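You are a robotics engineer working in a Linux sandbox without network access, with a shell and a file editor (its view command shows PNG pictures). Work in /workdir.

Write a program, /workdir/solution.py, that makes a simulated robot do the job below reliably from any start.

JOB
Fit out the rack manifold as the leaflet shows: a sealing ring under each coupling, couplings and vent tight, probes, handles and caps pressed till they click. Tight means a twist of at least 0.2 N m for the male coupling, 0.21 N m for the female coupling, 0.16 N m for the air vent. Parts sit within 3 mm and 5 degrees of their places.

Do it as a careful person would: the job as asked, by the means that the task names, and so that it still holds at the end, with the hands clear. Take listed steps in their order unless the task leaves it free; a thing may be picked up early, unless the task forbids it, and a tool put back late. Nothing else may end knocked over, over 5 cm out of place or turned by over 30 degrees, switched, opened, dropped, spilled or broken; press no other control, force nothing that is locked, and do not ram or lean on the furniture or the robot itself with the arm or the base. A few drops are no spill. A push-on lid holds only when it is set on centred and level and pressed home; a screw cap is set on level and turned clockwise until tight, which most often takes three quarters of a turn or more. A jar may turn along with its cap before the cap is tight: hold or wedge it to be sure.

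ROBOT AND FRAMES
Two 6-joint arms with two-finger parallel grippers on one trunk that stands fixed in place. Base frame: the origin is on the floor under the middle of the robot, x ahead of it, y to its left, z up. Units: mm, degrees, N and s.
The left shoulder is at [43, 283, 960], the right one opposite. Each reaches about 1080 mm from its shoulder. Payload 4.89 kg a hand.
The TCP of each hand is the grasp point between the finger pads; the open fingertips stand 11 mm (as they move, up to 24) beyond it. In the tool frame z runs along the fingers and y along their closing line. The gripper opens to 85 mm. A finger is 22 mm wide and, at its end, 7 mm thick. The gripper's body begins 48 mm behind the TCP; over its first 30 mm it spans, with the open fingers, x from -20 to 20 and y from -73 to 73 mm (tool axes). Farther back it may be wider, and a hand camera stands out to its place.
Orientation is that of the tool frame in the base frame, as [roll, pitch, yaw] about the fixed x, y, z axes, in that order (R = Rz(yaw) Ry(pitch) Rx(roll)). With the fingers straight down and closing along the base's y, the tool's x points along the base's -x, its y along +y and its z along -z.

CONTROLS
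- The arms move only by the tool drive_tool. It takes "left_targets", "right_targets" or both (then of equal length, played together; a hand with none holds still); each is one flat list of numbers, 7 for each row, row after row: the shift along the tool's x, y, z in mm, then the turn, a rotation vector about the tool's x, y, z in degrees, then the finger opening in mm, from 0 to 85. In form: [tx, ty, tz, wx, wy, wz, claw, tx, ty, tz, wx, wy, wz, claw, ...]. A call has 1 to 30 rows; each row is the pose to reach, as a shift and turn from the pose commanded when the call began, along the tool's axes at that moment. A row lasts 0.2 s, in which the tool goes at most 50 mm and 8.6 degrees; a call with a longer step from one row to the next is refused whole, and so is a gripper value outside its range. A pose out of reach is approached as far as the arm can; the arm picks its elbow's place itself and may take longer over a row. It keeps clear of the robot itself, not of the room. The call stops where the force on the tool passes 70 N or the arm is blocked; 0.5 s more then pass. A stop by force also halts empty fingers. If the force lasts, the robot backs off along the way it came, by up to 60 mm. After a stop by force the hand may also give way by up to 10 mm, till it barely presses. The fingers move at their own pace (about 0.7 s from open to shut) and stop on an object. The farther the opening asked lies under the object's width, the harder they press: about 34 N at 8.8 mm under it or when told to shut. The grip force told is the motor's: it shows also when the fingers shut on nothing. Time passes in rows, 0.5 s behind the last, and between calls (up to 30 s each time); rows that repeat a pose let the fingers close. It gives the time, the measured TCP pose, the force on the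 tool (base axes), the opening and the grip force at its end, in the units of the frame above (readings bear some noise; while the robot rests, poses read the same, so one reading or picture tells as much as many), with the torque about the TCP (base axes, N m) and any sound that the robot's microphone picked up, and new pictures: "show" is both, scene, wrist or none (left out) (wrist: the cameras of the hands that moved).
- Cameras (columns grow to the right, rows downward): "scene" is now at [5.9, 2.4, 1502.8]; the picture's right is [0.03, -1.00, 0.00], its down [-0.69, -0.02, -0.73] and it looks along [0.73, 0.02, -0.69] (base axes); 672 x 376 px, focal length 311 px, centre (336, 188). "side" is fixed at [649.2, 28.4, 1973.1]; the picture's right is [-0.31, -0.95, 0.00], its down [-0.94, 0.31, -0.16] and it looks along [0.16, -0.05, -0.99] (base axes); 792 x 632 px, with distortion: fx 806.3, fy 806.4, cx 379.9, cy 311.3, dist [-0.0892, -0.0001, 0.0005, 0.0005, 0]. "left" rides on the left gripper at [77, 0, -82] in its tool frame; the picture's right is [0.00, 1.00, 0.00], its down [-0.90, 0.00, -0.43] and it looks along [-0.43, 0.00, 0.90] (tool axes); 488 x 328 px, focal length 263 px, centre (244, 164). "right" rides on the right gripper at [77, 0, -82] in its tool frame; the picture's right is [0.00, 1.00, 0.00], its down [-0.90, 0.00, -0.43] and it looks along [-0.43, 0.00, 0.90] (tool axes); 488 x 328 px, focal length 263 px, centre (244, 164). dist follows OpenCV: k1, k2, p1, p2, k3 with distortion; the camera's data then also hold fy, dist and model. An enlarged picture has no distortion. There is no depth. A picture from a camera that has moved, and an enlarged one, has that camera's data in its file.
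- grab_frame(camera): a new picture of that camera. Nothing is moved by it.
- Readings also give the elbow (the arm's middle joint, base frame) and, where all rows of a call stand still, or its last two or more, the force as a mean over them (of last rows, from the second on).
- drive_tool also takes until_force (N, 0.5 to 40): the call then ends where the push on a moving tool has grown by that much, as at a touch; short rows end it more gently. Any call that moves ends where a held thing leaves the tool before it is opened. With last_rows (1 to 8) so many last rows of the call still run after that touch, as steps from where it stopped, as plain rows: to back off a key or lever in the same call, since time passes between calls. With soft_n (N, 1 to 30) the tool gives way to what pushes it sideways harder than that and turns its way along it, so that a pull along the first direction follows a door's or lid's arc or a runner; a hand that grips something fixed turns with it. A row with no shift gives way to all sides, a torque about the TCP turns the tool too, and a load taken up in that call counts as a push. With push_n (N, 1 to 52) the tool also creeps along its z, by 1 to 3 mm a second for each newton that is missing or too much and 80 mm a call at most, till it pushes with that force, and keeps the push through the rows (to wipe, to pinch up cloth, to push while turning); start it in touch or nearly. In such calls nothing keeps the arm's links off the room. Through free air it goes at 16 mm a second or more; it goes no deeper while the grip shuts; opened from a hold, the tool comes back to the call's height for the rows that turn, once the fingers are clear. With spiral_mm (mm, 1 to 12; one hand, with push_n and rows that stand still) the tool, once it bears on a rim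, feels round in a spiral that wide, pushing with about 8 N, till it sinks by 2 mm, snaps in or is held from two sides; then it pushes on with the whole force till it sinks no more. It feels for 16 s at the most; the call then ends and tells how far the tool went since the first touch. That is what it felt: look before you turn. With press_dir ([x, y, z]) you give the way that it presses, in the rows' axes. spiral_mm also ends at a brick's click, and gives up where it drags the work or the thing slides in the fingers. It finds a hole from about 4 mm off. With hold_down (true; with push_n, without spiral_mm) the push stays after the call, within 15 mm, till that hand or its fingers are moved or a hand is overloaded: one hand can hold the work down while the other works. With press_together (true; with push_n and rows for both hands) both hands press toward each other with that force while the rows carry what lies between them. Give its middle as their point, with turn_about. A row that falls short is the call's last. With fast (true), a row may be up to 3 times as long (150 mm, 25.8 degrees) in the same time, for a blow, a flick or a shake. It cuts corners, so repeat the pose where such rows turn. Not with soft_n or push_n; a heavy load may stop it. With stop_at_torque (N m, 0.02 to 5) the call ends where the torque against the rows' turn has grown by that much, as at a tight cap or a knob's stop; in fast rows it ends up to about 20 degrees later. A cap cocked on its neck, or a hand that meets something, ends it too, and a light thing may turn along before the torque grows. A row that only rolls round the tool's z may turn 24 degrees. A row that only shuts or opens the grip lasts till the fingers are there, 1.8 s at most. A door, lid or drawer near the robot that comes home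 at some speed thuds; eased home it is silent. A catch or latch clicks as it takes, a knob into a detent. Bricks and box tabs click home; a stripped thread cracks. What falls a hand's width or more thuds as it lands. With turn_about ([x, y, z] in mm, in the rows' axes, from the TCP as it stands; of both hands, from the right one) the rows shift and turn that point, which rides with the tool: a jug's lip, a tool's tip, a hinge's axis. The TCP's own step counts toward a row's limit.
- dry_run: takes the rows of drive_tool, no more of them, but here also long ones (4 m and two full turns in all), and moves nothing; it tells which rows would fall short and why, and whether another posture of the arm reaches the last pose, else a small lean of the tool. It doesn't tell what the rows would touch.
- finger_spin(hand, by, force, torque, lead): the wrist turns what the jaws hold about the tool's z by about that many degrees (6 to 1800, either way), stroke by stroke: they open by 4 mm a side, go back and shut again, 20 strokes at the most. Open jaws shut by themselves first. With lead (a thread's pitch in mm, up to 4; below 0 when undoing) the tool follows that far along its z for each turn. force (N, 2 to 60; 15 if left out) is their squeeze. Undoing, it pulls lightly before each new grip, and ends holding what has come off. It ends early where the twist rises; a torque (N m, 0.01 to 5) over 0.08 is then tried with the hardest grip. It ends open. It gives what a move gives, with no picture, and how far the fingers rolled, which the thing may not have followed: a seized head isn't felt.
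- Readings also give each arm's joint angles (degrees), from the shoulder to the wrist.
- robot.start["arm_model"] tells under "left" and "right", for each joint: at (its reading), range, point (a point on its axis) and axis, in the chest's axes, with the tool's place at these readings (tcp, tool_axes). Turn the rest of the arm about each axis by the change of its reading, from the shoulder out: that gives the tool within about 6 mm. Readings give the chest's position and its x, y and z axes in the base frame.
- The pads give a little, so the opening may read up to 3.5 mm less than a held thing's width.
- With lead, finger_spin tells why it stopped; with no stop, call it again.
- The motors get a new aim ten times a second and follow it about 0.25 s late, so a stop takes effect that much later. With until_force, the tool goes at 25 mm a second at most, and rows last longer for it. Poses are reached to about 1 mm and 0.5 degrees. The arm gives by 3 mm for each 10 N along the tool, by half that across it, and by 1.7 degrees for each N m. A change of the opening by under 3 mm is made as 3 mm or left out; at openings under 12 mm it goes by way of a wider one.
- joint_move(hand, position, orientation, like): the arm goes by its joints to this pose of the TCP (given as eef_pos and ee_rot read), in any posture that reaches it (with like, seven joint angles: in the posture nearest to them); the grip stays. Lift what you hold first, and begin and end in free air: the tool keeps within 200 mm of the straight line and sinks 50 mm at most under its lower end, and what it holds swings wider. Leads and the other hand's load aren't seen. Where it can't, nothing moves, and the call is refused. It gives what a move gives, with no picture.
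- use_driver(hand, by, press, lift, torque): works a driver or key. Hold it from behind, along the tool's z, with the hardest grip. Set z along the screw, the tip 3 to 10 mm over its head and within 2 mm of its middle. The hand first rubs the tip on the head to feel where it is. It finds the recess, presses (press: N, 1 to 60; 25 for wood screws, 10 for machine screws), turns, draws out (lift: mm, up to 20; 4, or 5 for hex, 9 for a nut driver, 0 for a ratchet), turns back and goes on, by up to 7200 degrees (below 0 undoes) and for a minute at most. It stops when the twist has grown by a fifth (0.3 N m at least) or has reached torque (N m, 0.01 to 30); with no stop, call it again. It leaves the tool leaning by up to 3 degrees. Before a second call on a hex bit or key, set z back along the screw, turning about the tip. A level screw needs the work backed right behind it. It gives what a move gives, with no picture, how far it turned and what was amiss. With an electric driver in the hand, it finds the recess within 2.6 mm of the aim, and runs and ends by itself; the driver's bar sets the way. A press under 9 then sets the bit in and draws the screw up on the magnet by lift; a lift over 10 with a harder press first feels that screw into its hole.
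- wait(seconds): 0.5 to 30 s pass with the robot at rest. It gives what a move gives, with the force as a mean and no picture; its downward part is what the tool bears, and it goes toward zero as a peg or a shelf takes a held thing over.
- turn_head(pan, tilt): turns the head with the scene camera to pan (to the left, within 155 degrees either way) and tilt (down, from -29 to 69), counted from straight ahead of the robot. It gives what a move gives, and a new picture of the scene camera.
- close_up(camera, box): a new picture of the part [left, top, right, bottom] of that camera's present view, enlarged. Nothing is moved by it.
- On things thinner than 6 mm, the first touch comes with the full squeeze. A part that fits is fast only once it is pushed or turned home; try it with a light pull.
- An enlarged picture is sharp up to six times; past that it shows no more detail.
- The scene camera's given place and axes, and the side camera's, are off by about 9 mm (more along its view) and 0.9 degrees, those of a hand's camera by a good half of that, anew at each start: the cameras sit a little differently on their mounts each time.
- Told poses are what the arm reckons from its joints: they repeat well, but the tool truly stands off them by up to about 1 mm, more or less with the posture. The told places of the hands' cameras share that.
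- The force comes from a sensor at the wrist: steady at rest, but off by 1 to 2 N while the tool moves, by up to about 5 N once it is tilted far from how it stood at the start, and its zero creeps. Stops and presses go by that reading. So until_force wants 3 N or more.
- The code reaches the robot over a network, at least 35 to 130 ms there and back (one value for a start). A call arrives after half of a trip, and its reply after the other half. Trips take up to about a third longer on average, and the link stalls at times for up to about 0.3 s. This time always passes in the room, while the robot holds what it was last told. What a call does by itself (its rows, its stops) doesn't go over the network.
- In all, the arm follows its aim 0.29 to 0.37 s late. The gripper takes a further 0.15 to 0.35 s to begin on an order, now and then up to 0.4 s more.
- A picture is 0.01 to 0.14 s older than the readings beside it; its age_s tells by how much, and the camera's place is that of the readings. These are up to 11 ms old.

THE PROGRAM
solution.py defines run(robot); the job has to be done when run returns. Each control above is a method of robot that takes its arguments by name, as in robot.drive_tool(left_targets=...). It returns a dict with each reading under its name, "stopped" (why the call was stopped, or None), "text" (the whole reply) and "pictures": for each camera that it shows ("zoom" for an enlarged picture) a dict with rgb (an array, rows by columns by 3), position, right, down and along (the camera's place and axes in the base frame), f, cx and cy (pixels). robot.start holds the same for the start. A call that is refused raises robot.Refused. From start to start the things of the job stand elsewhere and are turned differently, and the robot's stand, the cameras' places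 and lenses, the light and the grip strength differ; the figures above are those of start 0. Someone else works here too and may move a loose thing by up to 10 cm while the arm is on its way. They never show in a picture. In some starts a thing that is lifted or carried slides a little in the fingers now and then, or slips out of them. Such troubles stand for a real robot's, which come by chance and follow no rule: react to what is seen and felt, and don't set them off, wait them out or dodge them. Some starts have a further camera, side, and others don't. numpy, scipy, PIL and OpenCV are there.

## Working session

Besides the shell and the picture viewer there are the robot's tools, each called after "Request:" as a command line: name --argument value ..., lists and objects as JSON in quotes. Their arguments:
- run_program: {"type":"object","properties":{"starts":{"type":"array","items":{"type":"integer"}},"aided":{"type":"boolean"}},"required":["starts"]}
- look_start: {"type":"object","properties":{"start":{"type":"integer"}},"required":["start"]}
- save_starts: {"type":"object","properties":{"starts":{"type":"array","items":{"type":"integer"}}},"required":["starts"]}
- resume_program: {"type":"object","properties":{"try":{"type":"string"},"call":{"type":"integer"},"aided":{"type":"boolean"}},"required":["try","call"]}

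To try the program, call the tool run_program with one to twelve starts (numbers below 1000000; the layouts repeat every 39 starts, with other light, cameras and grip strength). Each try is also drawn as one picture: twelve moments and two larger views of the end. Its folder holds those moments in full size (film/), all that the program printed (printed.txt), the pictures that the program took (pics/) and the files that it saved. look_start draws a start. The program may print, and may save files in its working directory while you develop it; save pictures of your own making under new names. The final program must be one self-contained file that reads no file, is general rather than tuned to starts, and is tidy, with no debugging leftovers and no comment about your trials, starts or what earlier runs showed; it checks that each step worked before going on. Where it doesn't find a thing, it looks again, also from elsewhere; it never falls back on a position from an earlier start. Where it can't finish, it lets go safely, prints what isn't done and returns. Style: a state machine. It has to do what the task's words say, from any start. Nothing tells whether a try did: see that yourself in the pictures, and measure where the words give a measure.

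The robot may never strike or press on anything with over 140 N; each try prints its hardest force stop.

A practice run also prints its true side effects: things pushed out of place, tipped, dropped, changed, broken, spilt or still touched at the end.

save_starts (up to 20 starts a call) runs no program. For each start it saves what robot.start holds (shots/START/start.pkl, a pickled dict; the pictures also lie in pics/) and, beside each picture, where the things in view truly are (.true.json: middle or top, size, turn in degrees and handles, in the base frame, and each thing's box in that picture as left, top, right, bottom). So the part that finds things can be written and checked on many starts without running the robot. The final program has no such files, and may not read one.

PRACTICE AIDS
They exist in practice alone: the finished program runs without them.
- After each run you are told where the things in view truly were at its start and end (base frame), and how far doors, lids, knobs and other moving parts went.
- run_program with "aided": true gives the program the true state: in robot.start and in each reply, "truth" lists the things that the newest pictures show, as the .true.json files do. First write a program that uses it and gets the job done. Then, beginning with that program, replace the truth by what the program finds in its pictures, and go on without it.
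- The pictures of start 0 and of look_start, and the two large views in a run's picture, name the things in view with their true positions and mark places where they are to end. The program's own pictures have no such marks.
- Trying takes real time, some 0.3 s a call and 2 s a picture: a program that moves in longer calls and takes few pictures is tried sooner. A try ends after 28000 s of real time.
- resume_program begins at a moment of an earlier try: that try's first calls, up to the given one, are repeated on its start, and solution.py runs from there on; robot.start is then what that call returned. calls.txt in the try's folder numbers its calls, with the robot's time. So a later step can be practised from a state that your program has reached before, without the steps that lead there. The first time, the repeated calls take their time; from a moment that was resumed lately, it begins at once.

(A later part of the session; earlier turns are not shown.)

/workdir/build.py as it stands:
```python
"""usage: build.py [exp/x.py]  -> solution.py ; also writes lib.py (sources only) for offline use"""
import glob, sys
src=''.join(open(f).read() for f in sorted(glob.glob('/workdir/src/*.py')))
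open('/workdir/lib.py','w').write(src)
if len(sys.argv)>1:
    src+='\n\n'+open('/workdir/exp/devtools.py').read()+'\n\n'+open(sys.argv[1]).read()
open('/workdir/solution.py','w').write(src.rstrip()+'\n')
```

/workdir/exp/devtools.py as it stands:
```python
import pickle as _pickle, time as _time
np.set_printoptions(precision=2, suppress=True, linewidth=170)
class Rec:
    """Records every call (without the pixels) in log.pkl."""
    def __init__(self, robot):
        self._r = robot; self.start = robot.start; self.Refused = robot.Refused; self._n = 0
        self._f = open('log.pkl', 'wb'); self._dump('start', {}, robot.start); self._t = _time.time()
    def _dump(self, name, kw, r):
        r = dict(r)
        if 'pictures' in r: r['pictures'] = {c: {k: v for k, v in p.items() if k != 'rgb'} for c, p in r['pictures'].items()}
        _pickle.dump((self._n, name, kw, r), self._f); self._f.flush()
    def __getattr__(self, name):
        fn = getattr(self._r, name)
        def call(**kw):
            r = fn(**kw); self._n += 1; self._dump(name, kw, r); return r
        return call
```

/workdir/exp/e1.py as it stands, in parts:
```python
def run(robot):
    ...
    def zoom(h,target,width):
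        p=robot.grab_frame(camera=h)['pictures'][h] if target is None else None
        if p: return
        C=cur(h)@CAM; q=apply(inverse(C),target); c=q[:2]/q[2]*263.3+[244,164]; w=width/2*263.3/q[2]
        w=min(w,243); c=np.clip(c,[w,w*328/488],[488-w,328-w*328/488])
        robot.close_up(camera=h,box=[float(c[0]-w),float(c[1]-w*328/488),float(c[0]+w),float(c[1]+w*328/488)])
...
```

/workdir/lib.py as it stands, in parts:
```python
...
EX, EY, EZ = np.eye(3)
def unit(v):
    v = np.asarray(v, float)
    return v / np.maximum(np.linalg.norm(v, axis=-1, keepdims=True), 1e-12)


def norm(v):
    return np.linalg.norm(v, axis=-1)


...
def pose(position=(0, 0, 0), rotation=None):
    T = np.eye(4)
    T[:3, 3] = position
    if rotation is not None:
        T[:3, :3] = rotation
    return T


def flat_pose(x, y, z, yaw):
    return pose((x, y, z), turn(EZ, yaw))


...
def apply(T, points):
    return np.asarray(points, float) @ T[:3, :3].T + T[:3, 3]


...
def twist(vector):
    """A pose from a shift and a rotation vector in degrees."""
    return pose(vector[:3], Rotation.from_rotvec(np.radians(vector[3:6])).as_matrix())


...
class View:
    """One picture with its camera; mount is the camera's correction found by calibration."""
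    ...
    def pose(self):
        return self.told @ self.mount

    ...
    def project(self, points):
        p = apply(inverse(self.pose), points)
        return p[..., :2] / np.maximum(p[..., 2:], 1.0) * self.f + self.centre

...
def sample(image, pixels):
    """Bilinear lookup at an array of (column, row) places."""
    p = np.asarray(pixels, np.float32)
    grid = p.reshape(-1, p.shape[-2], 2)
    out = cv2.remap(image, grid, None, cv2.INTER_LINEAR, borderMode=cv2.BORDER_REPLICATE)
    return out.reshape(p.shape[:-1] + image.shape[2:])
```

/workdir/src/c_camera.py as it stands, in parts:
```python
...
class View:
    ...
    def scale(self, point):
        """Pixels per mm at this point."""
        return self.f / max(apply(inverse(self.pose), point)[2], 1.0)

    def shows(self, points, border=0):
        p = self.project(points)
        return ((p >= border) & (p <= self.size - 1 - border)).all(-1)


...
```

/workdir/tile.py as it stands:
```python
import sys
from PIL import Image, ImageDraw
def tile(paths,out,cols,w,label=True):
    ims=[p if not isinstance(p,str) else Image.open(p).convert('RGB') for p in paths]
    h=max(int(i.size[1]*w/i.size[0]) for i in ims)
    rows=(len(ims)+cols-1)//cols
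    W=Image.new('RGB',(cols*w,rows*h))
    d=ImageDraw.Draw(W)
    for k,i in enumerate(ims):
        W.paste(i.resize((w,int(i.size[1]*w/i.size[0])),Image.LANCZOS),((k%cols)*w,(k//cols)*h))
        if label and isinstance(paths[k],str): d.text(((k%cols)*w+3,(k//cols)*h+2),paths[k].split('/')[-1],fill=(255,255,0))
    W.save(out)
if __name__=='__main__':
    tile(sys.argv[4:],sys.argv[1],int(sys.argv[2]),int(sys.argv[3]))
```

Request:
run_program --starts '[0]'

```text
start 0: the program ran to its end; ended at 107 s after 88 calls; force stops 0; side effects: none; picture: runs/007_start0/film.png
truly, at the start (base frame, mm): rack manifold middle [790.0, 17.0, 777.0], turned -90.0 degrees; small sealing ring middle [701.0, 271.0, 761.0], turned -84.0 degrees; large sealing ring middle [695.0, 326.0, 761.0], turned -84.0 degrees; small sealing ring middle [763.0, 278.0, 761.0], turned -84.0 degrees; large sealing ring middle [756.0, 333.0, 761.0], turned -84.0 degrees; male coupling middle [915.0, -64.0, 752.0], turned 124.0 degrees; small dust cap middle [615.0, -246.0, 750.0], turned 22.0 degrees; female coupling middle [842.0, -290.0, 764.0], turned -27.0 degrees; large dust cap middle [976.0, -380.0, 747.0], turned 54.0 degrees; temperature probe middle [937.0, 214.0, 749.0], turned -119.0 degrees; valve handle middle [940.0, 299.0, 747.0], turned -136.0 degrees; male coupling middle [727.0, -285.0, 762.0], turned 163.0 degrees; small dust cap middle [940.0, -131.0, 750.0], turned 136.0 degrees; female coupling middle [831.0, -204.0, 764.0], turned -111.0 degrees; large dust cap middle [925.0, -236.0, 747.0], turned -154.0 degrees; temperature probe middle [821.0, 268.0, 759.0], turned 171.0 degrees
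truly, at the end (base frame, mm): rack manifold middle [790.0, 17.0, 777.0], turned -90.0 degrees; small sealing ring middle [701.0, 271.0, 761.0], turned -84.0 degrees; large sealing ring middle [695.0, 326.0, 761.0], turned -84.0 degrees; small sealing ring middle [763.0, 278.0, 761.0], turned -84.0 degrees; large sealing ring middle [756.0, 333.0, 761.0], turned -84.0 degrees; male coupling middle [915.0, -64.0, 752.0], turned 124.0 degrees; small dust cap middle [615.0, -246.0, 750.0], turned 22.0 degrees; female coupling middle [842.0, -290.0, 764.0], turned -27.0 degrees; large dust cap middle [976.0, -380.0, 747.0], turned 54.0 degrees; temperature probe middle [937.0, 214.0, 749.0], turned -119.0 degrees; valve handle middle [940.0, 299.0, 747.0], turned -136.0 degrees; male coupling middle [727.0, -285.0, 762.0], turned 163.0 degrees; small dust cap middle [940.0, -131.0, 750.0], turned 136.0 degrees; female coupling middle [831.0, -204.0, 764.0], turned -111.0 degrees; large dust cap middle [925.0, -236.0, 747.0], turned -154.0 degrees; temperature probe middle [821.0, 268.0, 759.0], turned 171.0 degrees
2 -0.1  0.2] None 85.1 t 41.3
40 right err [-0.4 -0.6  0.   0.2 -0.1  0.2] None 85.1 t 41.8
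41 right err [-0.7 -0.6  0.   0.2 -0.1  0.2] None 85.1 t 42.4
42 right err [ 0.1 -0.2 -0.1  0.2 -0.2  0.2] None 85.1 t 43.0
43 right err [-0.2 -0.2 -0.1  0.2 -0.1  0.2] None 85.1 t 43.6
44 right err [-0.5 -0.2 -0.1  0.2 -0.1  0.2] None 85.1 t 44.1
45 right err [ 0.1 -0.4 -0.1  0.2 -0.2  0.2] None 85.1 t 45.0
46 right err [ 0.3 -0.4 -0.1  0.2 -0.1  0.2] None 85.1 t 45.6
47 right err [ 0.2 -0.5 -0.3  0.2 -0.1  0.2] None 85.1 t 46.2
48 right err [ 0.4 -0.4 -0.2  0.2 -0.1  0.2] None 85.1 t 46.8
49 right err [-0.5 -0.1 -0.1  0.2 -0.1  0.2] None 85.1 t 47.5
50 right err [ 0.7 -0.3  0.5  0.2 -0.1  0.2] None 85.1 t 48.1
51 right err [ 0.1 -0.3 -0.2  0.2 -0.1  0.2] None 85.1 t 49.0
52 right err [ 0.1 -0.4  0.1  0.2 -0.1  0.2] None 85.1 t 49.6
53 right err [-0.  -0.3  0.1  0.2 -0.1  0.2] None 85.1 t 50.2
54 right err [-0.4 -0.2 -0.2  0.1 -0.2  0.2] None 85.1 t 50.9
55 right err [-0.4 -0.2 -0.1  0.2 -0.1  0.2] None 85.1 t 51.5
85 85.1
58 right err [-0.4 -0.2 -0.1  0.2 -0.1  0.2] None 60.3 t 54.2
60 60.3
61 right err [-0.4 -0.1 -0.1  0.2 -0.1  0.2] None 40.3 t 56.6
40 40.3
64 right err [-0.4 -0.1 -0.1  0.2 -0.1  0.2] None 20.4 t 59.2
20 20.4
67 right err [-0.4 -0.2 -0.1  0.2 -0.1  0.2] None 0.0 t 61.5
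0 0.0
clock: 80.8
left_eef_pos: [400.4, 600.2, 999.8]
left_ee_rot: [180.0, 0.1, -180.0]
left_ft_force: [-0.5, -0.5, 0.8]
left_mean force: [-0.43, -0.54, 0.93]
left_wrist_torque: [0.09, -0.09, 0.0]
left_opening: 85.1
left_finger_force: 0.0
left_joint angles: [-48.3, -14.9, 0.0, 124.1, 109.3, 90.0, -48.3]
left_elbow: [-8.0, 334.0, 1370.7]
right_eef_pos: [560.4, -250.2, 900.1]
right_ee_rot: [-179.8, 0.1, 179.8]
right_ft_force: [0.5, -0.3, -0.1]
right_mean force: [0.57, -0.05, -0.01]
right_wrist_torque: [0.05, 0.09, 0.0]
right_opening: 0.0
right_finger_force: 25.2
right_joint angles: [4.1, 12.9, 0.0, 113.4, 126.5, 90.2, 4.3]
right_elbow: [153.9, -406.0, 1374.0]
chest position: [0.0, -0.2, 960.0]
chest axes: [[1.0, 0.0, 0.0], [0.0, 1.0, 0.0], [0.0, 0.0, 1.0]]
head pan, tilt: [1.5, 43.3]
71 right err [ 0.9   0.24  0.21  0.2   0.1  -0.03] None 84.7 t 66.1
74 right err [ 0.9   0.1   0.17  0.2  -0.   -0.  ] None 30.3 t 69.9
77 right err [ 0.9   0.1   0.17  0.1  -0.    0.  ] None 0.0 t 73.5
80 right err [-0.04 -0.3   0.14  0.2  -0.1   0.1 ] None 85.1 t 78.1
83 right err [-0.09 -0.3   0.05  0.2  -0.1   0.  ] None 30.3 t 81.3
86 right err [-0.09 -0.3   0.05  0.2  -0.1   0.  ] None 0.0 t 84.3
```

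```bash
cd /workdir; d=runs/007_start0; sed -n 1,26p $d/printed.txt; ls $d/pics | grep png | tr '\n' ' '; python3 tile.py pics/m1.png 3 488 $d/pics/005_right.png $d/pics/006_zoom.png $d/pics/007_zoom.png $d/pics/010_right.png $d/pics/011_zoom.png $d/pics/012_zoom.png $(ls $d/pics/*_right.png | tail -5 | sed -n '1p;3p;5p'); python3 tile.py pics/m2.png 3 520 $(ls $d/pics/*zoom.png | tail -6)
```

```text
1 left err [-0.6  0.1 -0.3  0.1 -0.2  0. ] None 85.1 t 2.0
3 right err [-0.63 -0.8   0.15  0.1   0.    0.  ] None 85.1 t 6.1
6 t 7.7
7 right err [-0.9  -0.6   0.06  0.    0.1   0.28] None 85.1 t 9.0
10 t 10.8
11 right err [ 0.16  0.05  0.35 -0.    0.1   0.2 ] None 85.1 t 13.4
14 t 15.3
15 right err [ 0.28 -0.42  0.2  -0.3   0.1   0.  ] None 85.1 t 16.7
18 t 18.6
21 right err [-0.37 -0.05 -0.08 -0.04  0.    0.09] None 85.1 t 25.0
24 t 27.2
25 right err [ 0.01 -0.15  0.45 -0.2  -0.1  -0.1 ] None 85.1 t 29.3
28 t 31.3
29 right err [-0.55 -0.14  0.   -0.15  0.   -0.19] None 85.1 t 32.4
32 t 34.5
34 right err [ 0.1 -0.2  0.5  0.1 -0.2  0.2] None 85.1 t 37.4
wait [ 0.  -0.6  0.   0.2 -0.1  0.2]
wait [ 0.  -0.6  0.   0.2 -0.1  0.2]
37 right err [ 0.  -0.6  0.   0.2 -0.1  0.2] None 85.1 t 39.9
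38 right err [-0.1 -0.6  0.   0.2 -0.1  0.2] None 85.1 t 40.5
39 right err [-0.1 -0.6  0.   0.2 -0.1  0.2] None 85.1 t 41.3
40 right err [-0.4 -0.6  0.   0.2 -0.1  0.2] None 85.1 t 41.8
41 right err [-0.7 -0.6  0.   0.2 -0.1  0.2] None 85.1 t 42.4
42 right err [ 0.1 -0.2 -0.1  0.2 -0.2  0.2] None 85.1 t 43.0
43 right err [-0.2 -0.2 -0.1  0.2 -0.1  0.2] None 85.1 t 43.6
44 right err [-0.5 -0.2 -0.1  0.2 -0.1  0.2] None 85.1 t 44.1
000_left.png 000_right.png 000_scene.png 000_side.png 005_right.png 006_zoom.png 007_zoom.png 009_right.png 010_zoom.png 011_zoom.png 014_right.png 015_zoom.png 016_zoom.png 018_right.png 019_zoom.png 020_zoom.png 026_right.png 027_zoom.png 028_zoom.png 030_right.png 031_zoom.png 032_zoom.png 035_right.png 036_zoom.png 037_zoom.png 067_right.png 070_right.png 074_right.png 077_right.png 081_right.png 086_zoom.png 090_zoom.png 093_zoom.png 097_zoom.png 100_zoom.png 104_zoom.png Traceback (most recent call last):
  File "/workdir/tile.py", line 14, in <module>
    tile(sys.argv[4:],sys.argv[1],int(sys.argv[2]),int(sys.argv[3]))
    ~~~~^^^^^^^^^^^^^^^^^^^^^^^^^^^^^^^^^^^^^^^^^^^^^^^^^^^^^^^^^^^^
  File "/workdir/tile.py", line 4, in tile
    ims=[p if not isinstance(p,str) else Image.open(p).convert('RGB') for p in paths]
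                                         ~~~~~~~~~~^^^
    fp = builtins.open(filename, "rb")
FileNotFoundError: [Errno 2] No such file or directory: 'runs/007_start0/pics/010_right.png'
```

View /workdir/pics/m1.png

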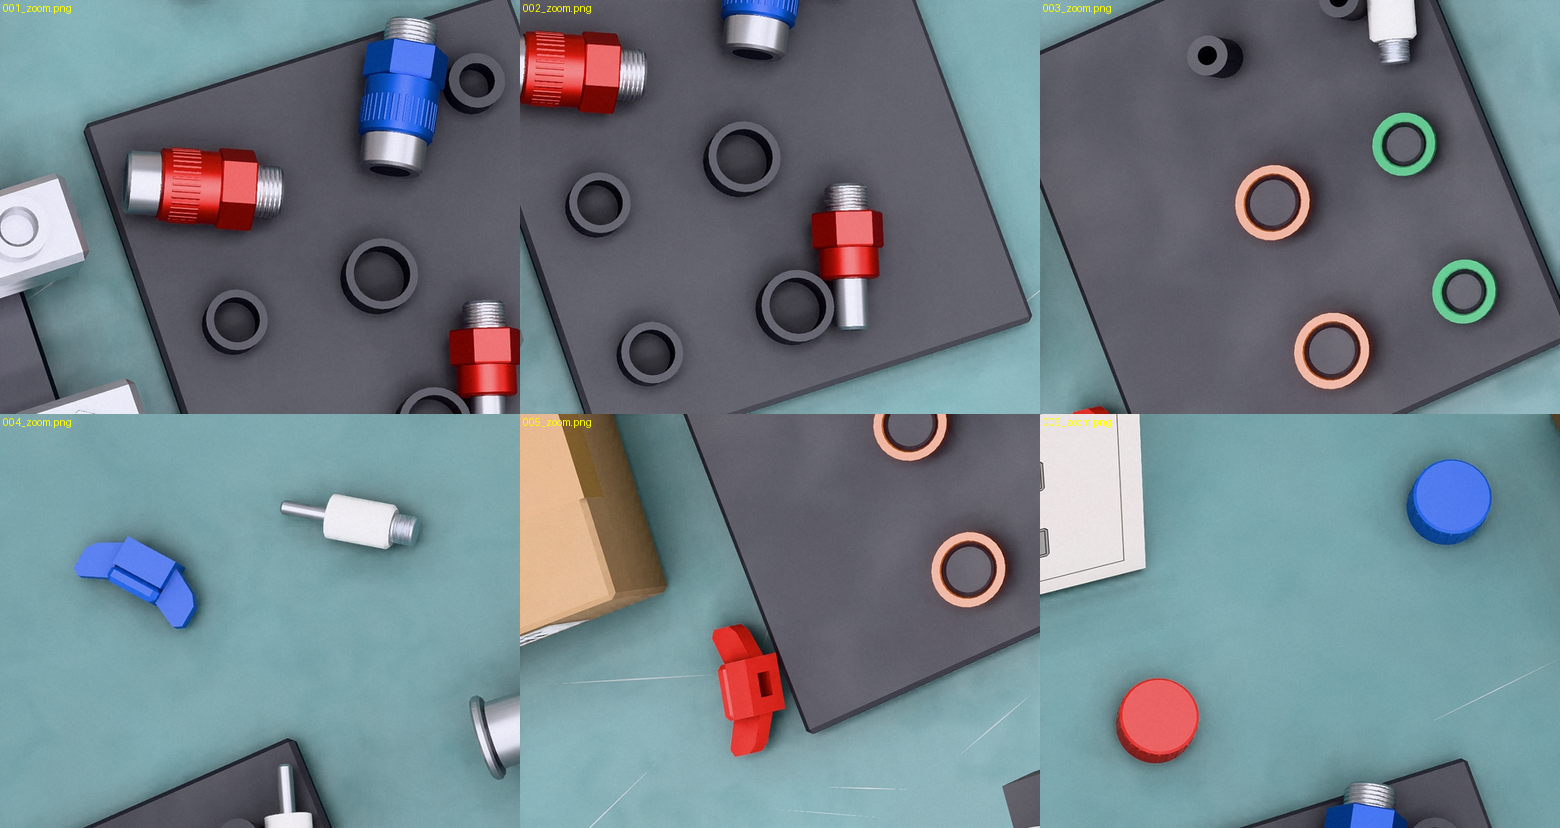

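View /workdir/pics/m2.png

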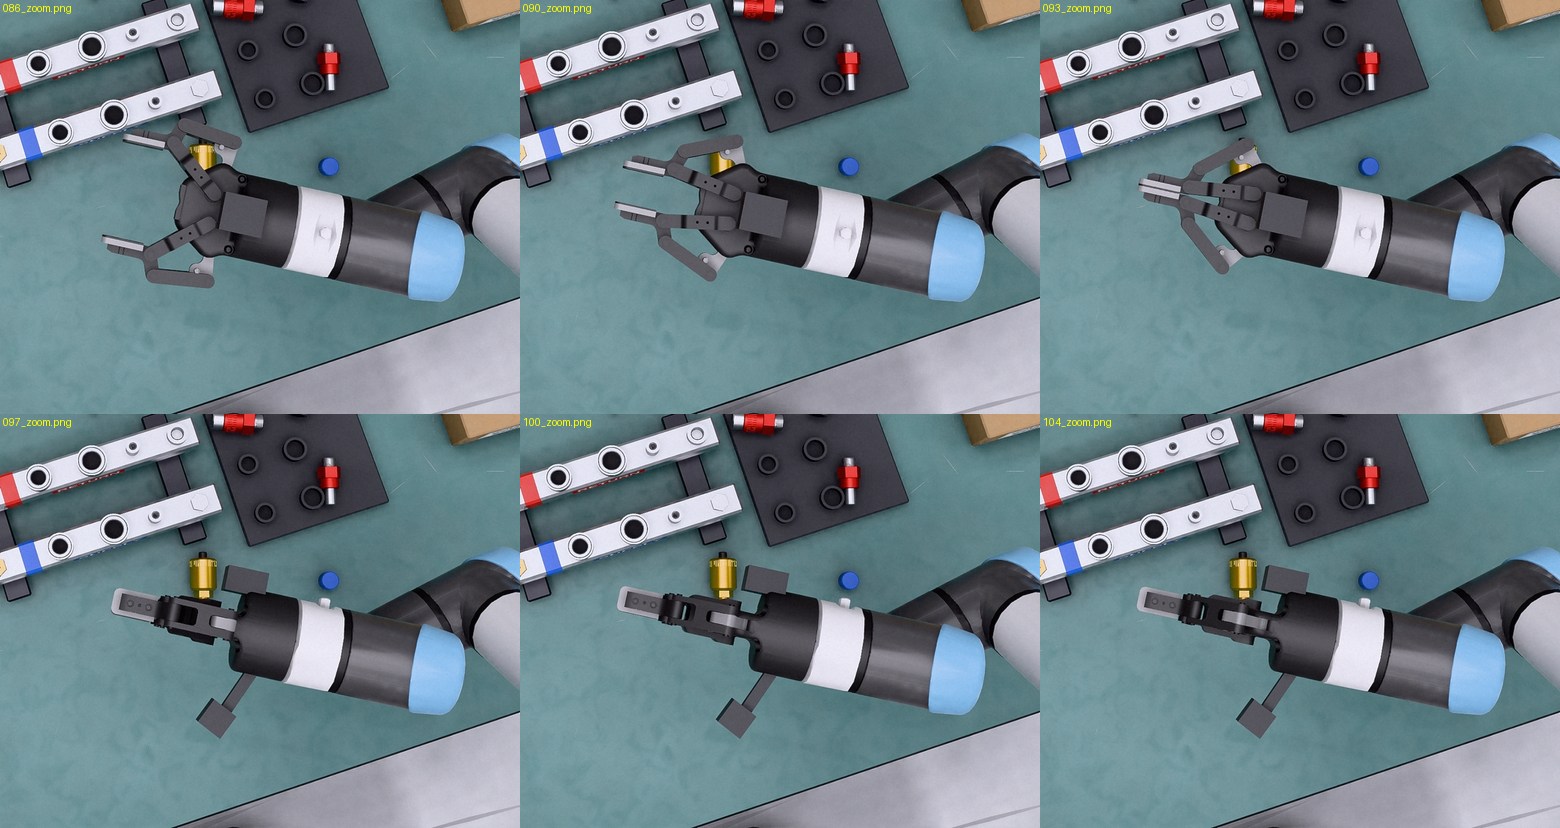

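```bash
cd /workdir; cat > dev.py <<'EOF'
"""offline helpers"""
import pickle, glob, json, os
from PIL import Image
from lib import *
from tile import tile
np.set_printoptions(precision=2,suppress=True,linewidth=170)
def calls(run):
    out=[]
    with open(f'{run}/log.pkl','rb') as f:
        while True:
            try: out.append(pickle.load(f))
            except Exception: break
    return out
def tool_pose(st,h): return pose(st[h+'_eef_pos'],Rotation.from_euler('xyz',st[h+'_ee_rot'],degrees=True).as_matrix())
def shots(run):
    """list of (call no, camera, picture dict with rgb, state, file)"""
    files=[f for f in sorted(glob.glob(f'{run}/pics/*.png'),key=lambda f:int(os.path.basename(f).split('_')[0])) if not os.path.basename(f).startswith('000')]
    out=[]; st={}
    for n,name,kw,r in calls(run):
        st=dict(st); st.update({k:v for k,v in r.items() if k!='pictures'})
        if name=='start': continue
        for c,p in r.get('pictures',{}).items():
            f=next(f for f in files if f.endswith(f'_{c}.png')); files.remove(f)
            p=dict(p); p['rgb']=np.array(Image.open(f).convert('RGB'))
            out.append((n,kw.get('camera',c),p,st,f))
    return out
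def rect(view,origin,ex,ey,xr,yr,s,grid=10,gain=1.0):
    """picture on the plane origin + a*ex + b*ey; a to the right, b up"""
    a=np.arange(xr[0],xr[1],1/s); b=np.arange(yr[1],yr[0],-1/s)
    P=np.asarray(origin)+a[None,:,None]*np.asarray(ex)+b[:,None,None]*np.asarray(ey)
    im=sample(view.rgb,view.project(P)); im=(255*(im/255.)**(1/gain)).astype('u1')
    if grid:
        o=im.copy()
        for v in range(int(np.ceil(xr[0]/grid))*grid,int(xr[1]),grid):
            x=int(round((v-xr[0])*s)); cv2.line(o,(x,0),(x,im.shape[0]),(255,255,0) if v else (255,0,255),1)
        for v in range(int(np.ceil(yr[0]/grid))*grid,int(yr[1]),grid):
            y=int(round((yr[1]-v)*s)); cv2.line(o,(0,y),(im.shape[1],y),(255,255,0) if v else (255,0,255),1)
        im=cv2.addWeighted(im,0.75,o,0.25,0)
        st=grid*(2 if grid*s<32 else 1)
        for v in range(int(np.ceil(xr[0]/st))*st,int(xr[1]),st): cv2.putText(im,str(v),(int((v-xr[0])*s)-8,10),0,0.33,(255,255,0),1)
        for v in range(int(np.ceil(yr[0]/st))*st,int(yr[1]),st): cv2.putText(im,str(v),(0,int((yr[1]-v)*s)+3),0,0.33,(255,255,0),1)
    return im
def save(ims,name,cols=None):
    cols=cols or len(ims); h=max(i.shape[0] for i in ims); w=max(i.shape[1] for i in ims)
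    W=np.zeros((h*((len(ims)+cols-1)//cols),w*cols,3),'u1')
    for k,i in enumerate(ims): W[k//cols*h:k//cols*h+i.shape[0],k%cols*w:k%cols*w+i.shape[1]]=i
    Image.fromarray(W).save(f'/workdir/pics/{name}.png')
EOF
cat > t1.py <<'EOF'
from dev import *
S=shots('runs/007_start0'); ims=[]
for k,(n,c,p,st,f) in enumerate(S[-6:]):
    if k in (3,4): continue
    T=tool_pose(st,'right'); v=View(p)
    ims.append(rect(v,T[:3,3],T[:3,2],T[:3,1] if k<3 else T[:3,0],(-160,40),(-85,85) if k<3 else (-70,115),3.2,gain=1.8))
save(ims,'m1',2)
tile([s[4] for s in S[:6]]+[S[i][4] for i in (-11,-9,-7)],'pics/m2.png',3,488)
EOF
python3 t1.py
```

```text
(no output)
```

View /workdir/pics/m1.png

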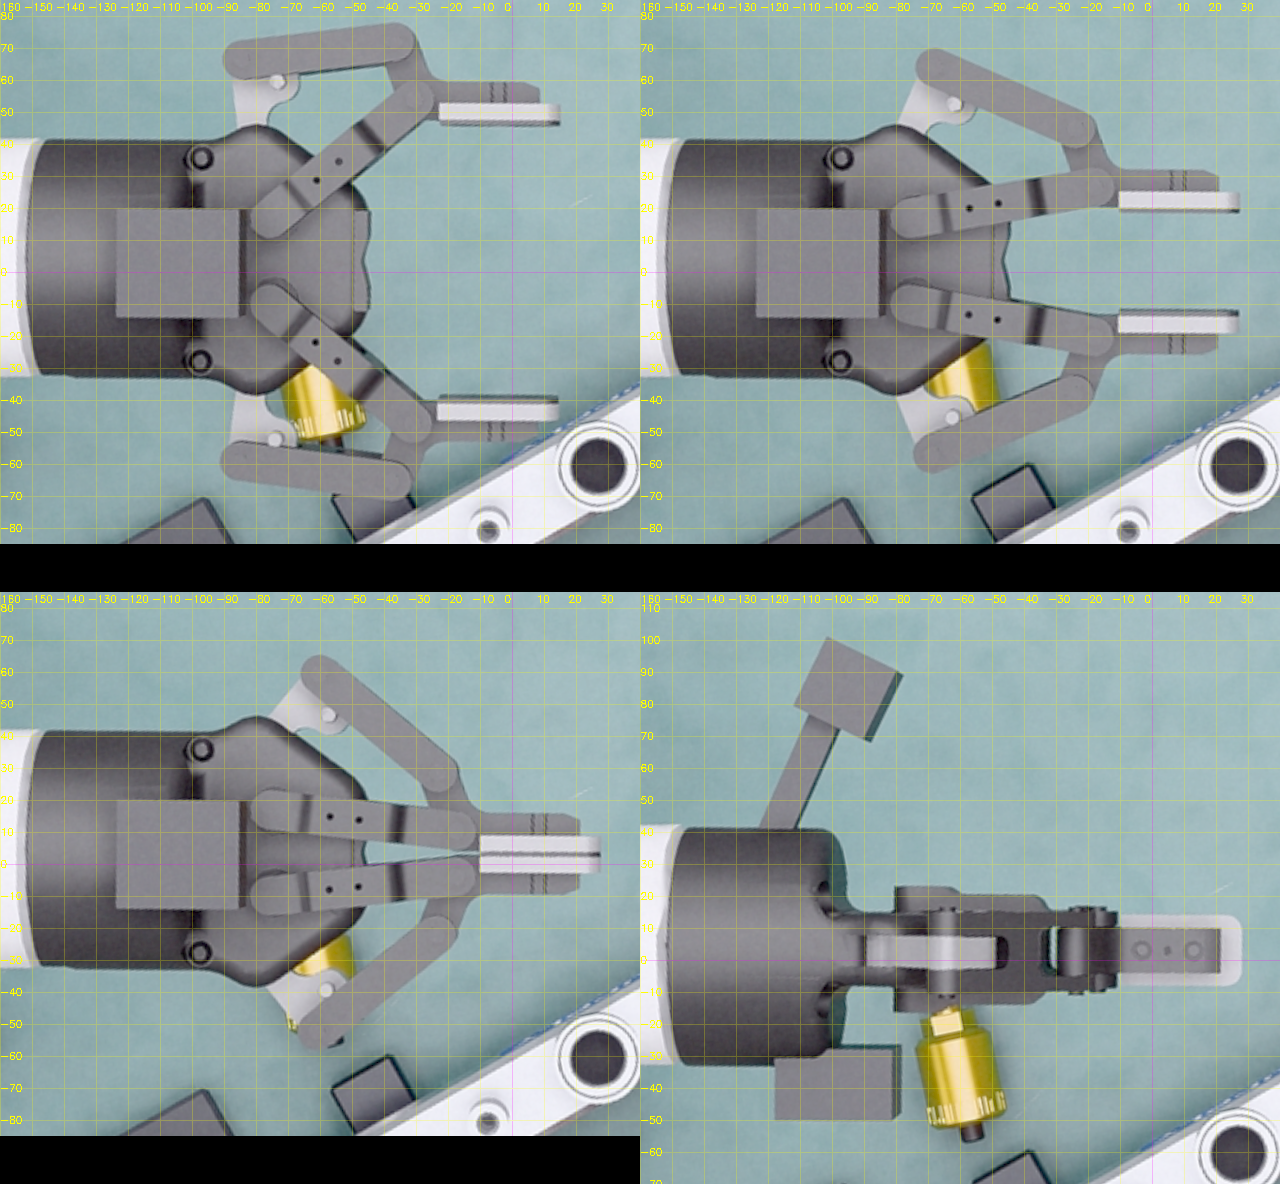

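View /workdir/pics/m2.png

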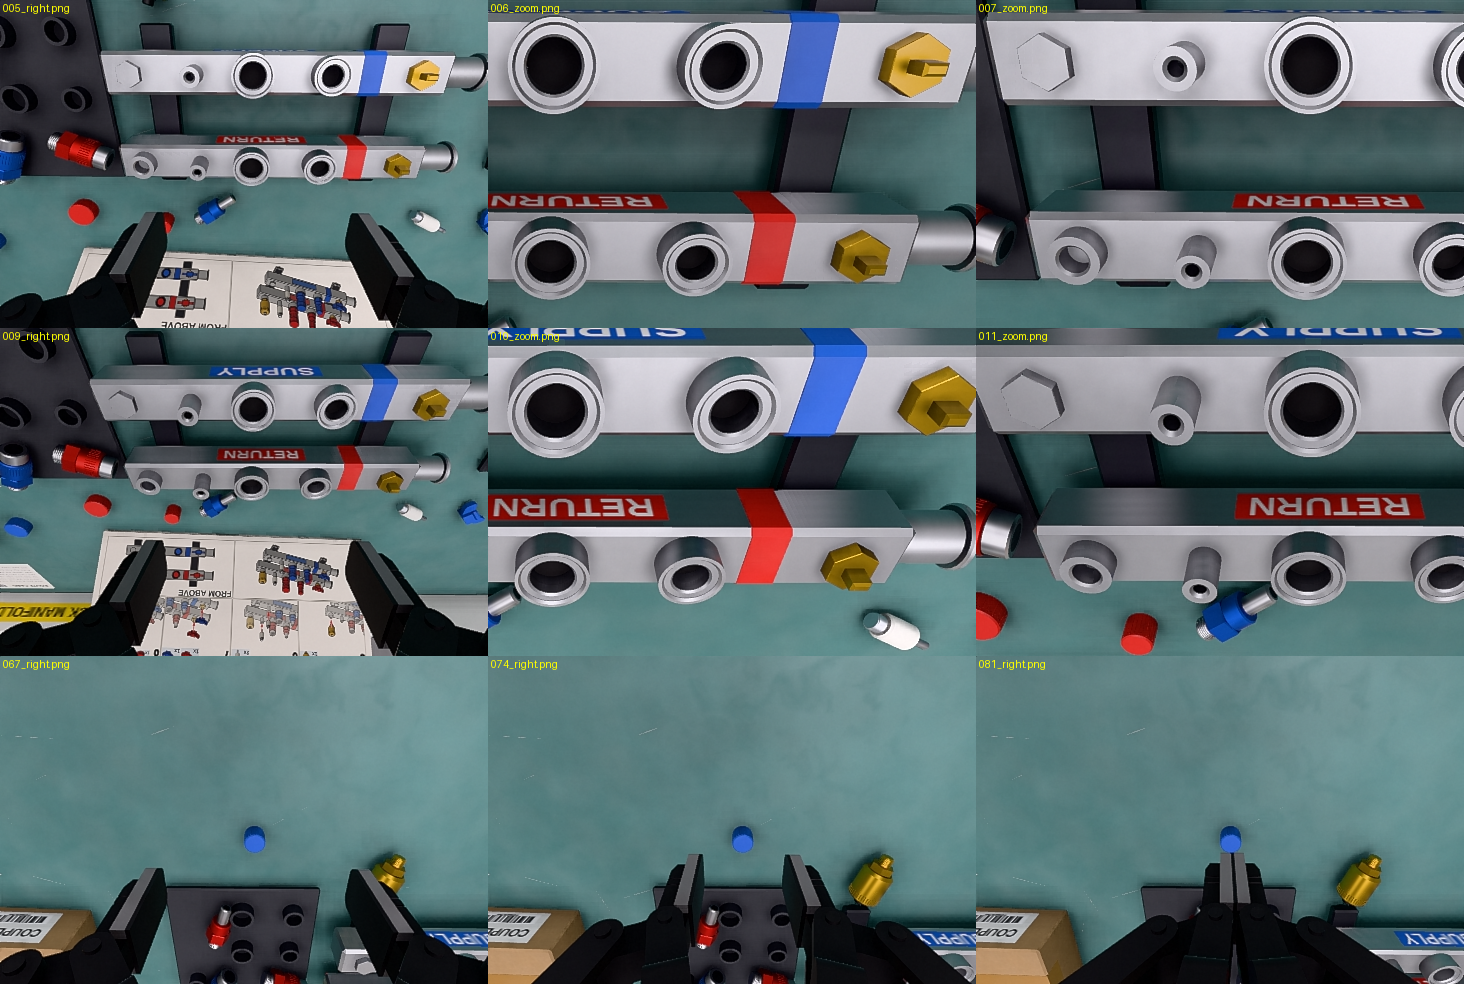

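```bash
cd /workdir
cat > t1.py <<'EOF'
from dev import *
S=shots('runs/007_start0'); M=flat_pose(790,17,740,-90); ims=[]
v=View(S[0][2]); ims.append(rect(v,M[:3,3]+[0,0,56],M[:3,0],M[:3,1],(-180,180),(-90,90),4))
save(ims,'m1',1)
EOF
python3 t1.py
```

```text
(no output)
```

View /workdir/pics/m1.png

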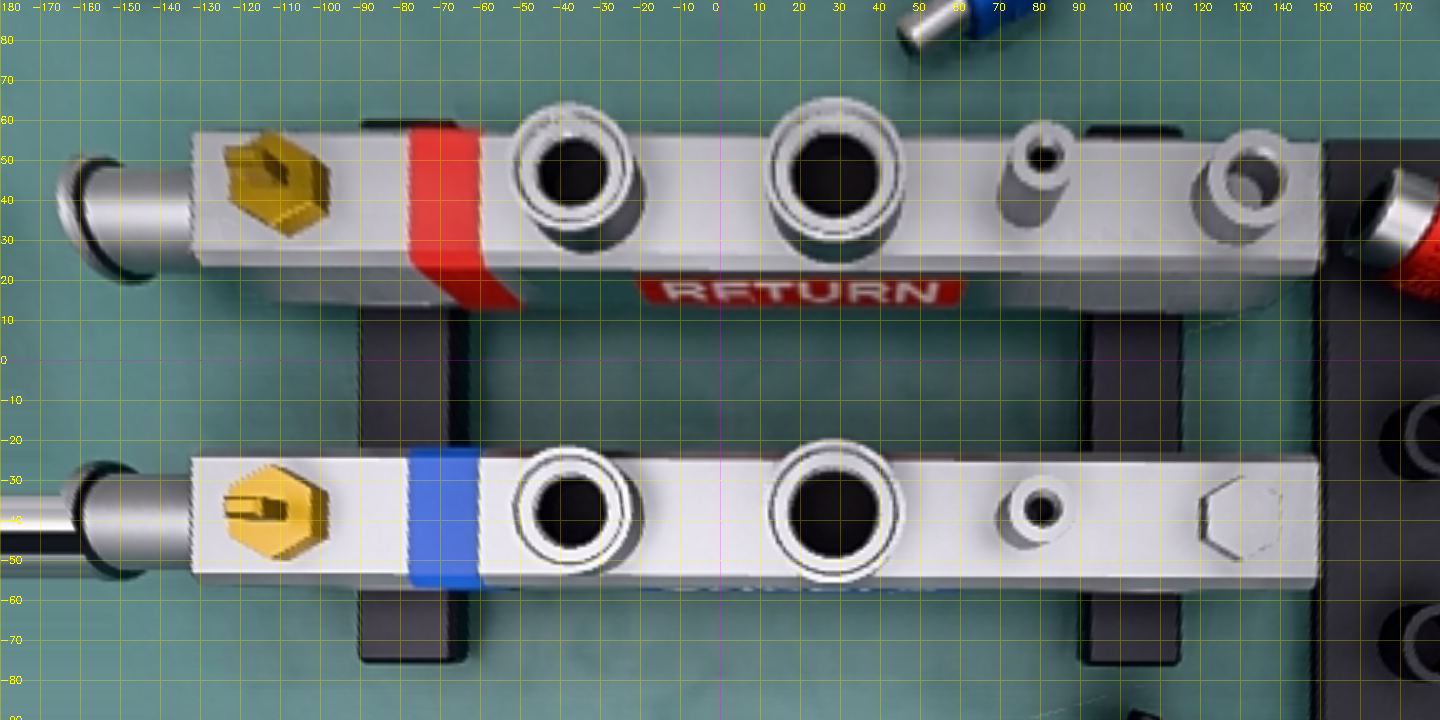

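```bash
cd /workdir; cat >> src/c_camera.py <<'EOF'

def find_edges(image, pixels, normals, reach):
    """How far along each normal the image falls most steeply, and by how much it falls there."""
    step = max(reach / 7.0, 0.7)
    count = int(math.ceil(reach / step))
    along = np.arange(-count - 3, count + 4) * step
    profile = sample(image, pixels[:, None] + normals[:, None] * along[:, None]).astype(np.float32)
    kernel = np.array([0.35, 0.8, 1.0, 0, -1.0, -0.8, -0.35], np.float32) / 2.15
    fall = np.lib.stride_tricks.sliding_window_view(profile, 7, axis=1) @ kernel
    if fall.ndim == 3:
        fall = norm(fall)
    along = along[3:-3]
    best = np.argmax(fall * (1 - 0.5 * (along / along[-1]) ** 2), 1).clip(1, len(along) - 2)
    rows = np.arange(len(best))
    a, b, c = fall[rows, best - 1], fall[rows, best], fall[rows, best + 1]
    fine = np.clip(0.5 * (a - c) / np.minimum(a - 2 * b + c, -1e-6), -1, 1)
    return along[best] + fine * step, b

EOF
python3 build.py; cat > t2.py <<'EOF'
from dev import *
S=shots('runs/007_start0')[:21]
V=[View(s[2]) for s in S]
def chan(v,name):
    c=v.rgb.astype('f4'); r,g,b=c[...,0],c[...,1],c[...,2]
    if name=='dark': return -c.mean(2)/255
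    if name=='light': return c.mean(2)/255
    if name=='red': return (r-g)/255
    if name=='blue': return (b-r)/255
CH=[{n:chan(v,n) for n in ('dark','light','red','blue')} for v in V]
circ=[[-37,40,64,8.7],[-37,-40,64,8.7],[28,40,64,11],[28,-40,64,11],[78,40,74,3.3],[78,-40,74,3.3]]
lines=[[-78,40,56,-1,'red'],[-60,40,56,1,'red'],[-78,-40,56,-1,'blue'],[-60,-40,56,1,'blue']]
M=flat_pose(790,17,740,-90)
x0=np.r_[np.zeros(6),np.ravel(circ),np.ravel([l[:1]+l[2:3] for l in lines]),np.zeros(6*7)]
a=np.linspace(0,2*np.pi,32,endpoint=False); U=np.stack([np.cos(a),np.sin(a),0*a],1)
def geo(x):
    G=[]
    for k,c in enumerate(x[6:30].reshape(-1,4)): G.append((c[:3]+U*c[3],U,'dark'))
    for l,c in zip(lines,x[30:38].reshape(-1,2)):
        G.append((np.stack([np.full(12,c[0]),l[1]+np.linspace(-12,12,12),np.full(12,c[1])],1),np.tile([l[3],0,0.],(12,1)),l[4]))
    return G
def setm(x):
    for i,v in enumerate(V): v.mount=twist(x[38+6*(i//3):44+6*(i//3)])@twist(x[:6])
x=x0.copy()
for it,reach in enumerate((7,6,4,3,2,1,1,0.7)):
    setm(x); obs=[]
    for i,v in enumerate(V):
        if it<2 and i%3: continue
        for g,(P,N,ch) in enumerate(geo(x)):
            if it<2 and g in (4,5): continue
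            W=apply(M,P); p=v.project(W); t=unit(v.project(W+np.cross(EZ,N)@M[:3,:3].T*0.1)-p); n=np.stack([t[:,1],-t[:,0]],1)
            n*=np.sign(((v.project(W+N@M[:3,:3].T*0.1)-p)*n).sum(1))[:,None]
            off,st=find_edges(CH[i][ch],p,n,max(reach*v.scale(W[0]),1.5))
            ok=v.shows(W,4)&(st>0.12)
            if ok.any(): obs.append((i,g,ok,p+n*off[:,None],n))
    def res(x,sep=False):
        setm(x); G=geo(x)
        r=[(((V[i].project(apply(M,G[g][0]))-e)*n).sum(1))[ok] for i,g,ok,e,n in obs]
        if sep: return r
        w=10 if it<3 else 1
        return np.concatenate(r+[(x[38:].reshape(-1,6)/[.3,.3,.3,.05,.05,.05]).ravel()*w,(x[6:38]-x0[6:38])*(30 if it<2 else 0.01)])
    x=least_squares(res,x,loss='soft_l1',f_scale=0.3,max_nfev=12).x
    r=np.concatenate(res(x,True)); print(it,len(r),np.median(abs(r)).round(3),x[:6])
print(x[6:30].reshape(-1,4)); print(x[30:38].reshape(-1,2)); print(x[38:].reshape(-1,6))
pickle.dump(x,open('pics/cal7.pkl','wb'))
EOF
time python3 t2.py
```

```text
0 895 1.514 [ 7.35  3.44 -9.78  0.47 -2.1  -1.32]
1 1086 1.281 [  6.28   6.22 -16.53   0.83  -2.3   -2.13]
2 3333 1.026 [  4.93   5.64 -16.38   0.95  -2.25  -2.12]
3 3421 0.342 [ -4.08   1.85 -16.61  -0.04  -0.38  -0.59]
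4 3358 0.324 [ -5.16   1.83 -16.87  -0.06  -0.38  -0.31]
5 3310 0.297 [-5.13  0.16 -8.76  0.01 -0.37 -0.32]
6 3309 0.285 [-4.19 -8.05 34.23  0.01 -0.37 -0.34]
7 3204 0.297 [-4.27 -7.34 30.65  0.03 -0.39 -0.28]
[[-18.6   33.66  63.61   7.27]
 [-18.85 -36.36  63.1    7.37]
 [ 35.57  33.45  63.44   9.1 ]
 [ 35.28 -36.54  63.63   9.56]
 [ 70.83  27.42  71.67   2.6 ]
 [ 69.87 -35.42  69.3    1.35]]
[[-57.25  53.78]
 [-41.96  53.8 ]
 [-57.75  53.05]
 [-42.48  53.11]]
[[ 0.   -0.09 -0.01  0.01 -0.    0.03]
 [ 0.16  0.1   0.06 -0.02  0.    0.01]
 [-0.01 -0.11 -0.14 -0.    0.   -0.04]
 [-0.07  0.01  0.1   0.01 -0.   -0.02]
 [-0.09  0.03 -0.04  0.   -0.   -0.  ]
 [-0.03 -0.08  0.3  -0.    0.    0.15]
 [ 0.12  0.23 -0.23 -0.01  0.   -0.01]]
real	0m23.425s
user	0m24.782s
sys	0m0.280s
```

```bash
cd /workdir; python3 - <<'EOF'
s=open('t2.py').read()
s=s.replace("(x[6:38]-x0[6:38])*(30 if it<2 else 0.01)])","(x[6:38]-x0[6:38])*(30 if it<2 else 0.01),[300*(x[7]-x[11]-80),300*(x[15]-x[19]-80)]])")
s=s.replace("V=[View(s[2]) for s in S]","V=[View(s[2]) for s in S]")
s=s.replace("M=flat_pose(790,17,740,-90)","M=flat_pose(790,17,740,-90)")
s=s.replace("(7,6,4,3,2,1,1,0.7)","(7,6,4,3,2.5,2,1.5,1,1,0.7,0.5)")
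s=s.replace("[78,40,74,3.3],[78,-40,74,3.3]","[77,40,74,3.3],[77,-40,74,3.3]")
s+='''
setm(x); ims=[]
for i in (1,5,8,14):
    v=V[i]; im=cv2.resize(v.rgb,None,fx=1.5,fy=1.5,interpolation=cv2.INTER_CUBIC)
    for P,N,ch in geo(x):
        for p in v.project(apply(M,P)): cv2.circle(im,tuple(int(t) for t in (p+.5)*1.5),1,(0,255,0),-1)
    ims.append(im)
save(ims,'m1',2)
'''
open('t2.py','w').write(s)
EOF
time python3 t2.py
```

```text
0 895 1.753 [10.02  2.69 -9.9   0.18 -2.64 -1.4 ]
1 1061 1.673 [  9.7    3.82 -13.21   0.38  -2.95  -1.49]
2 3063 1.538 [  8.28   4.63 -10.48   0.76  -2.79  -1.72]
3 3186 0.659 [-0.3   1.56 -4.96  0.31 -1.2  -0.4 ]
4 3438 0.359 [-3.4  -0.05 -1.91  0.17 -0.59 -0.4 ]
5 3426 0.337 [-4.32 -0.62 -0.84  0.09 -0.42 -0.31]
6 3351 0.312 [-4.93 -1.81  1.93 -0.01 -0.36 -0.29]
7 3319 0.285 [-4.89 -1.99  2.08 -0.03 -0.37 -0.31]
8 3315 0.274 [-4.92 -2.03  2.06 -0.04 -0.36 -0.32]
9 3290 0.252 [-4.95 -2.16  2.47 -0.04 -0.36 -0.31]
10 3278 0.242 [-4.97 -2.23  2.48 -0.05 -0.36 -0.29]
[[-26.38  39.78  64.66   8.31]
 [-26.6  -40.22  64.12   8.41]
 [ 35.51  39.66  64.22  10.4 ]
 [ 35.24 -40.34  64.86  10.97]
 [ 76.01  32.48  73.55   3.1 ]
 [ 75.9  -39.46  62.31   1.87]]
[[-70.58  53.41]
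 [-53.12  53.42]
 [-70.96  52.85]
 [-53.53  52.92]]
[[-0.01 -0.11 -0.05  0.01 -0.01  0.07]
 [ 0.11 -0.02  0.57 -0.05  0.02  0.14]
 [ 0.   -0.01 -0.04  0.    0.01 -0.03]
 [-0.04 -0.    0.13  0.01  0.01 -0.06]
 [-0.11  0.01 -0.21  0.02 -0.01 -0.01]
 [-0.01  0.01  0.21 -0.01 -0.01  0.12]
 [ 0.08  0.16 -0.19 -0.    0.   -0.01]]
real	0m34.448s
user	0m37.058s
sys	0m0.307s
```

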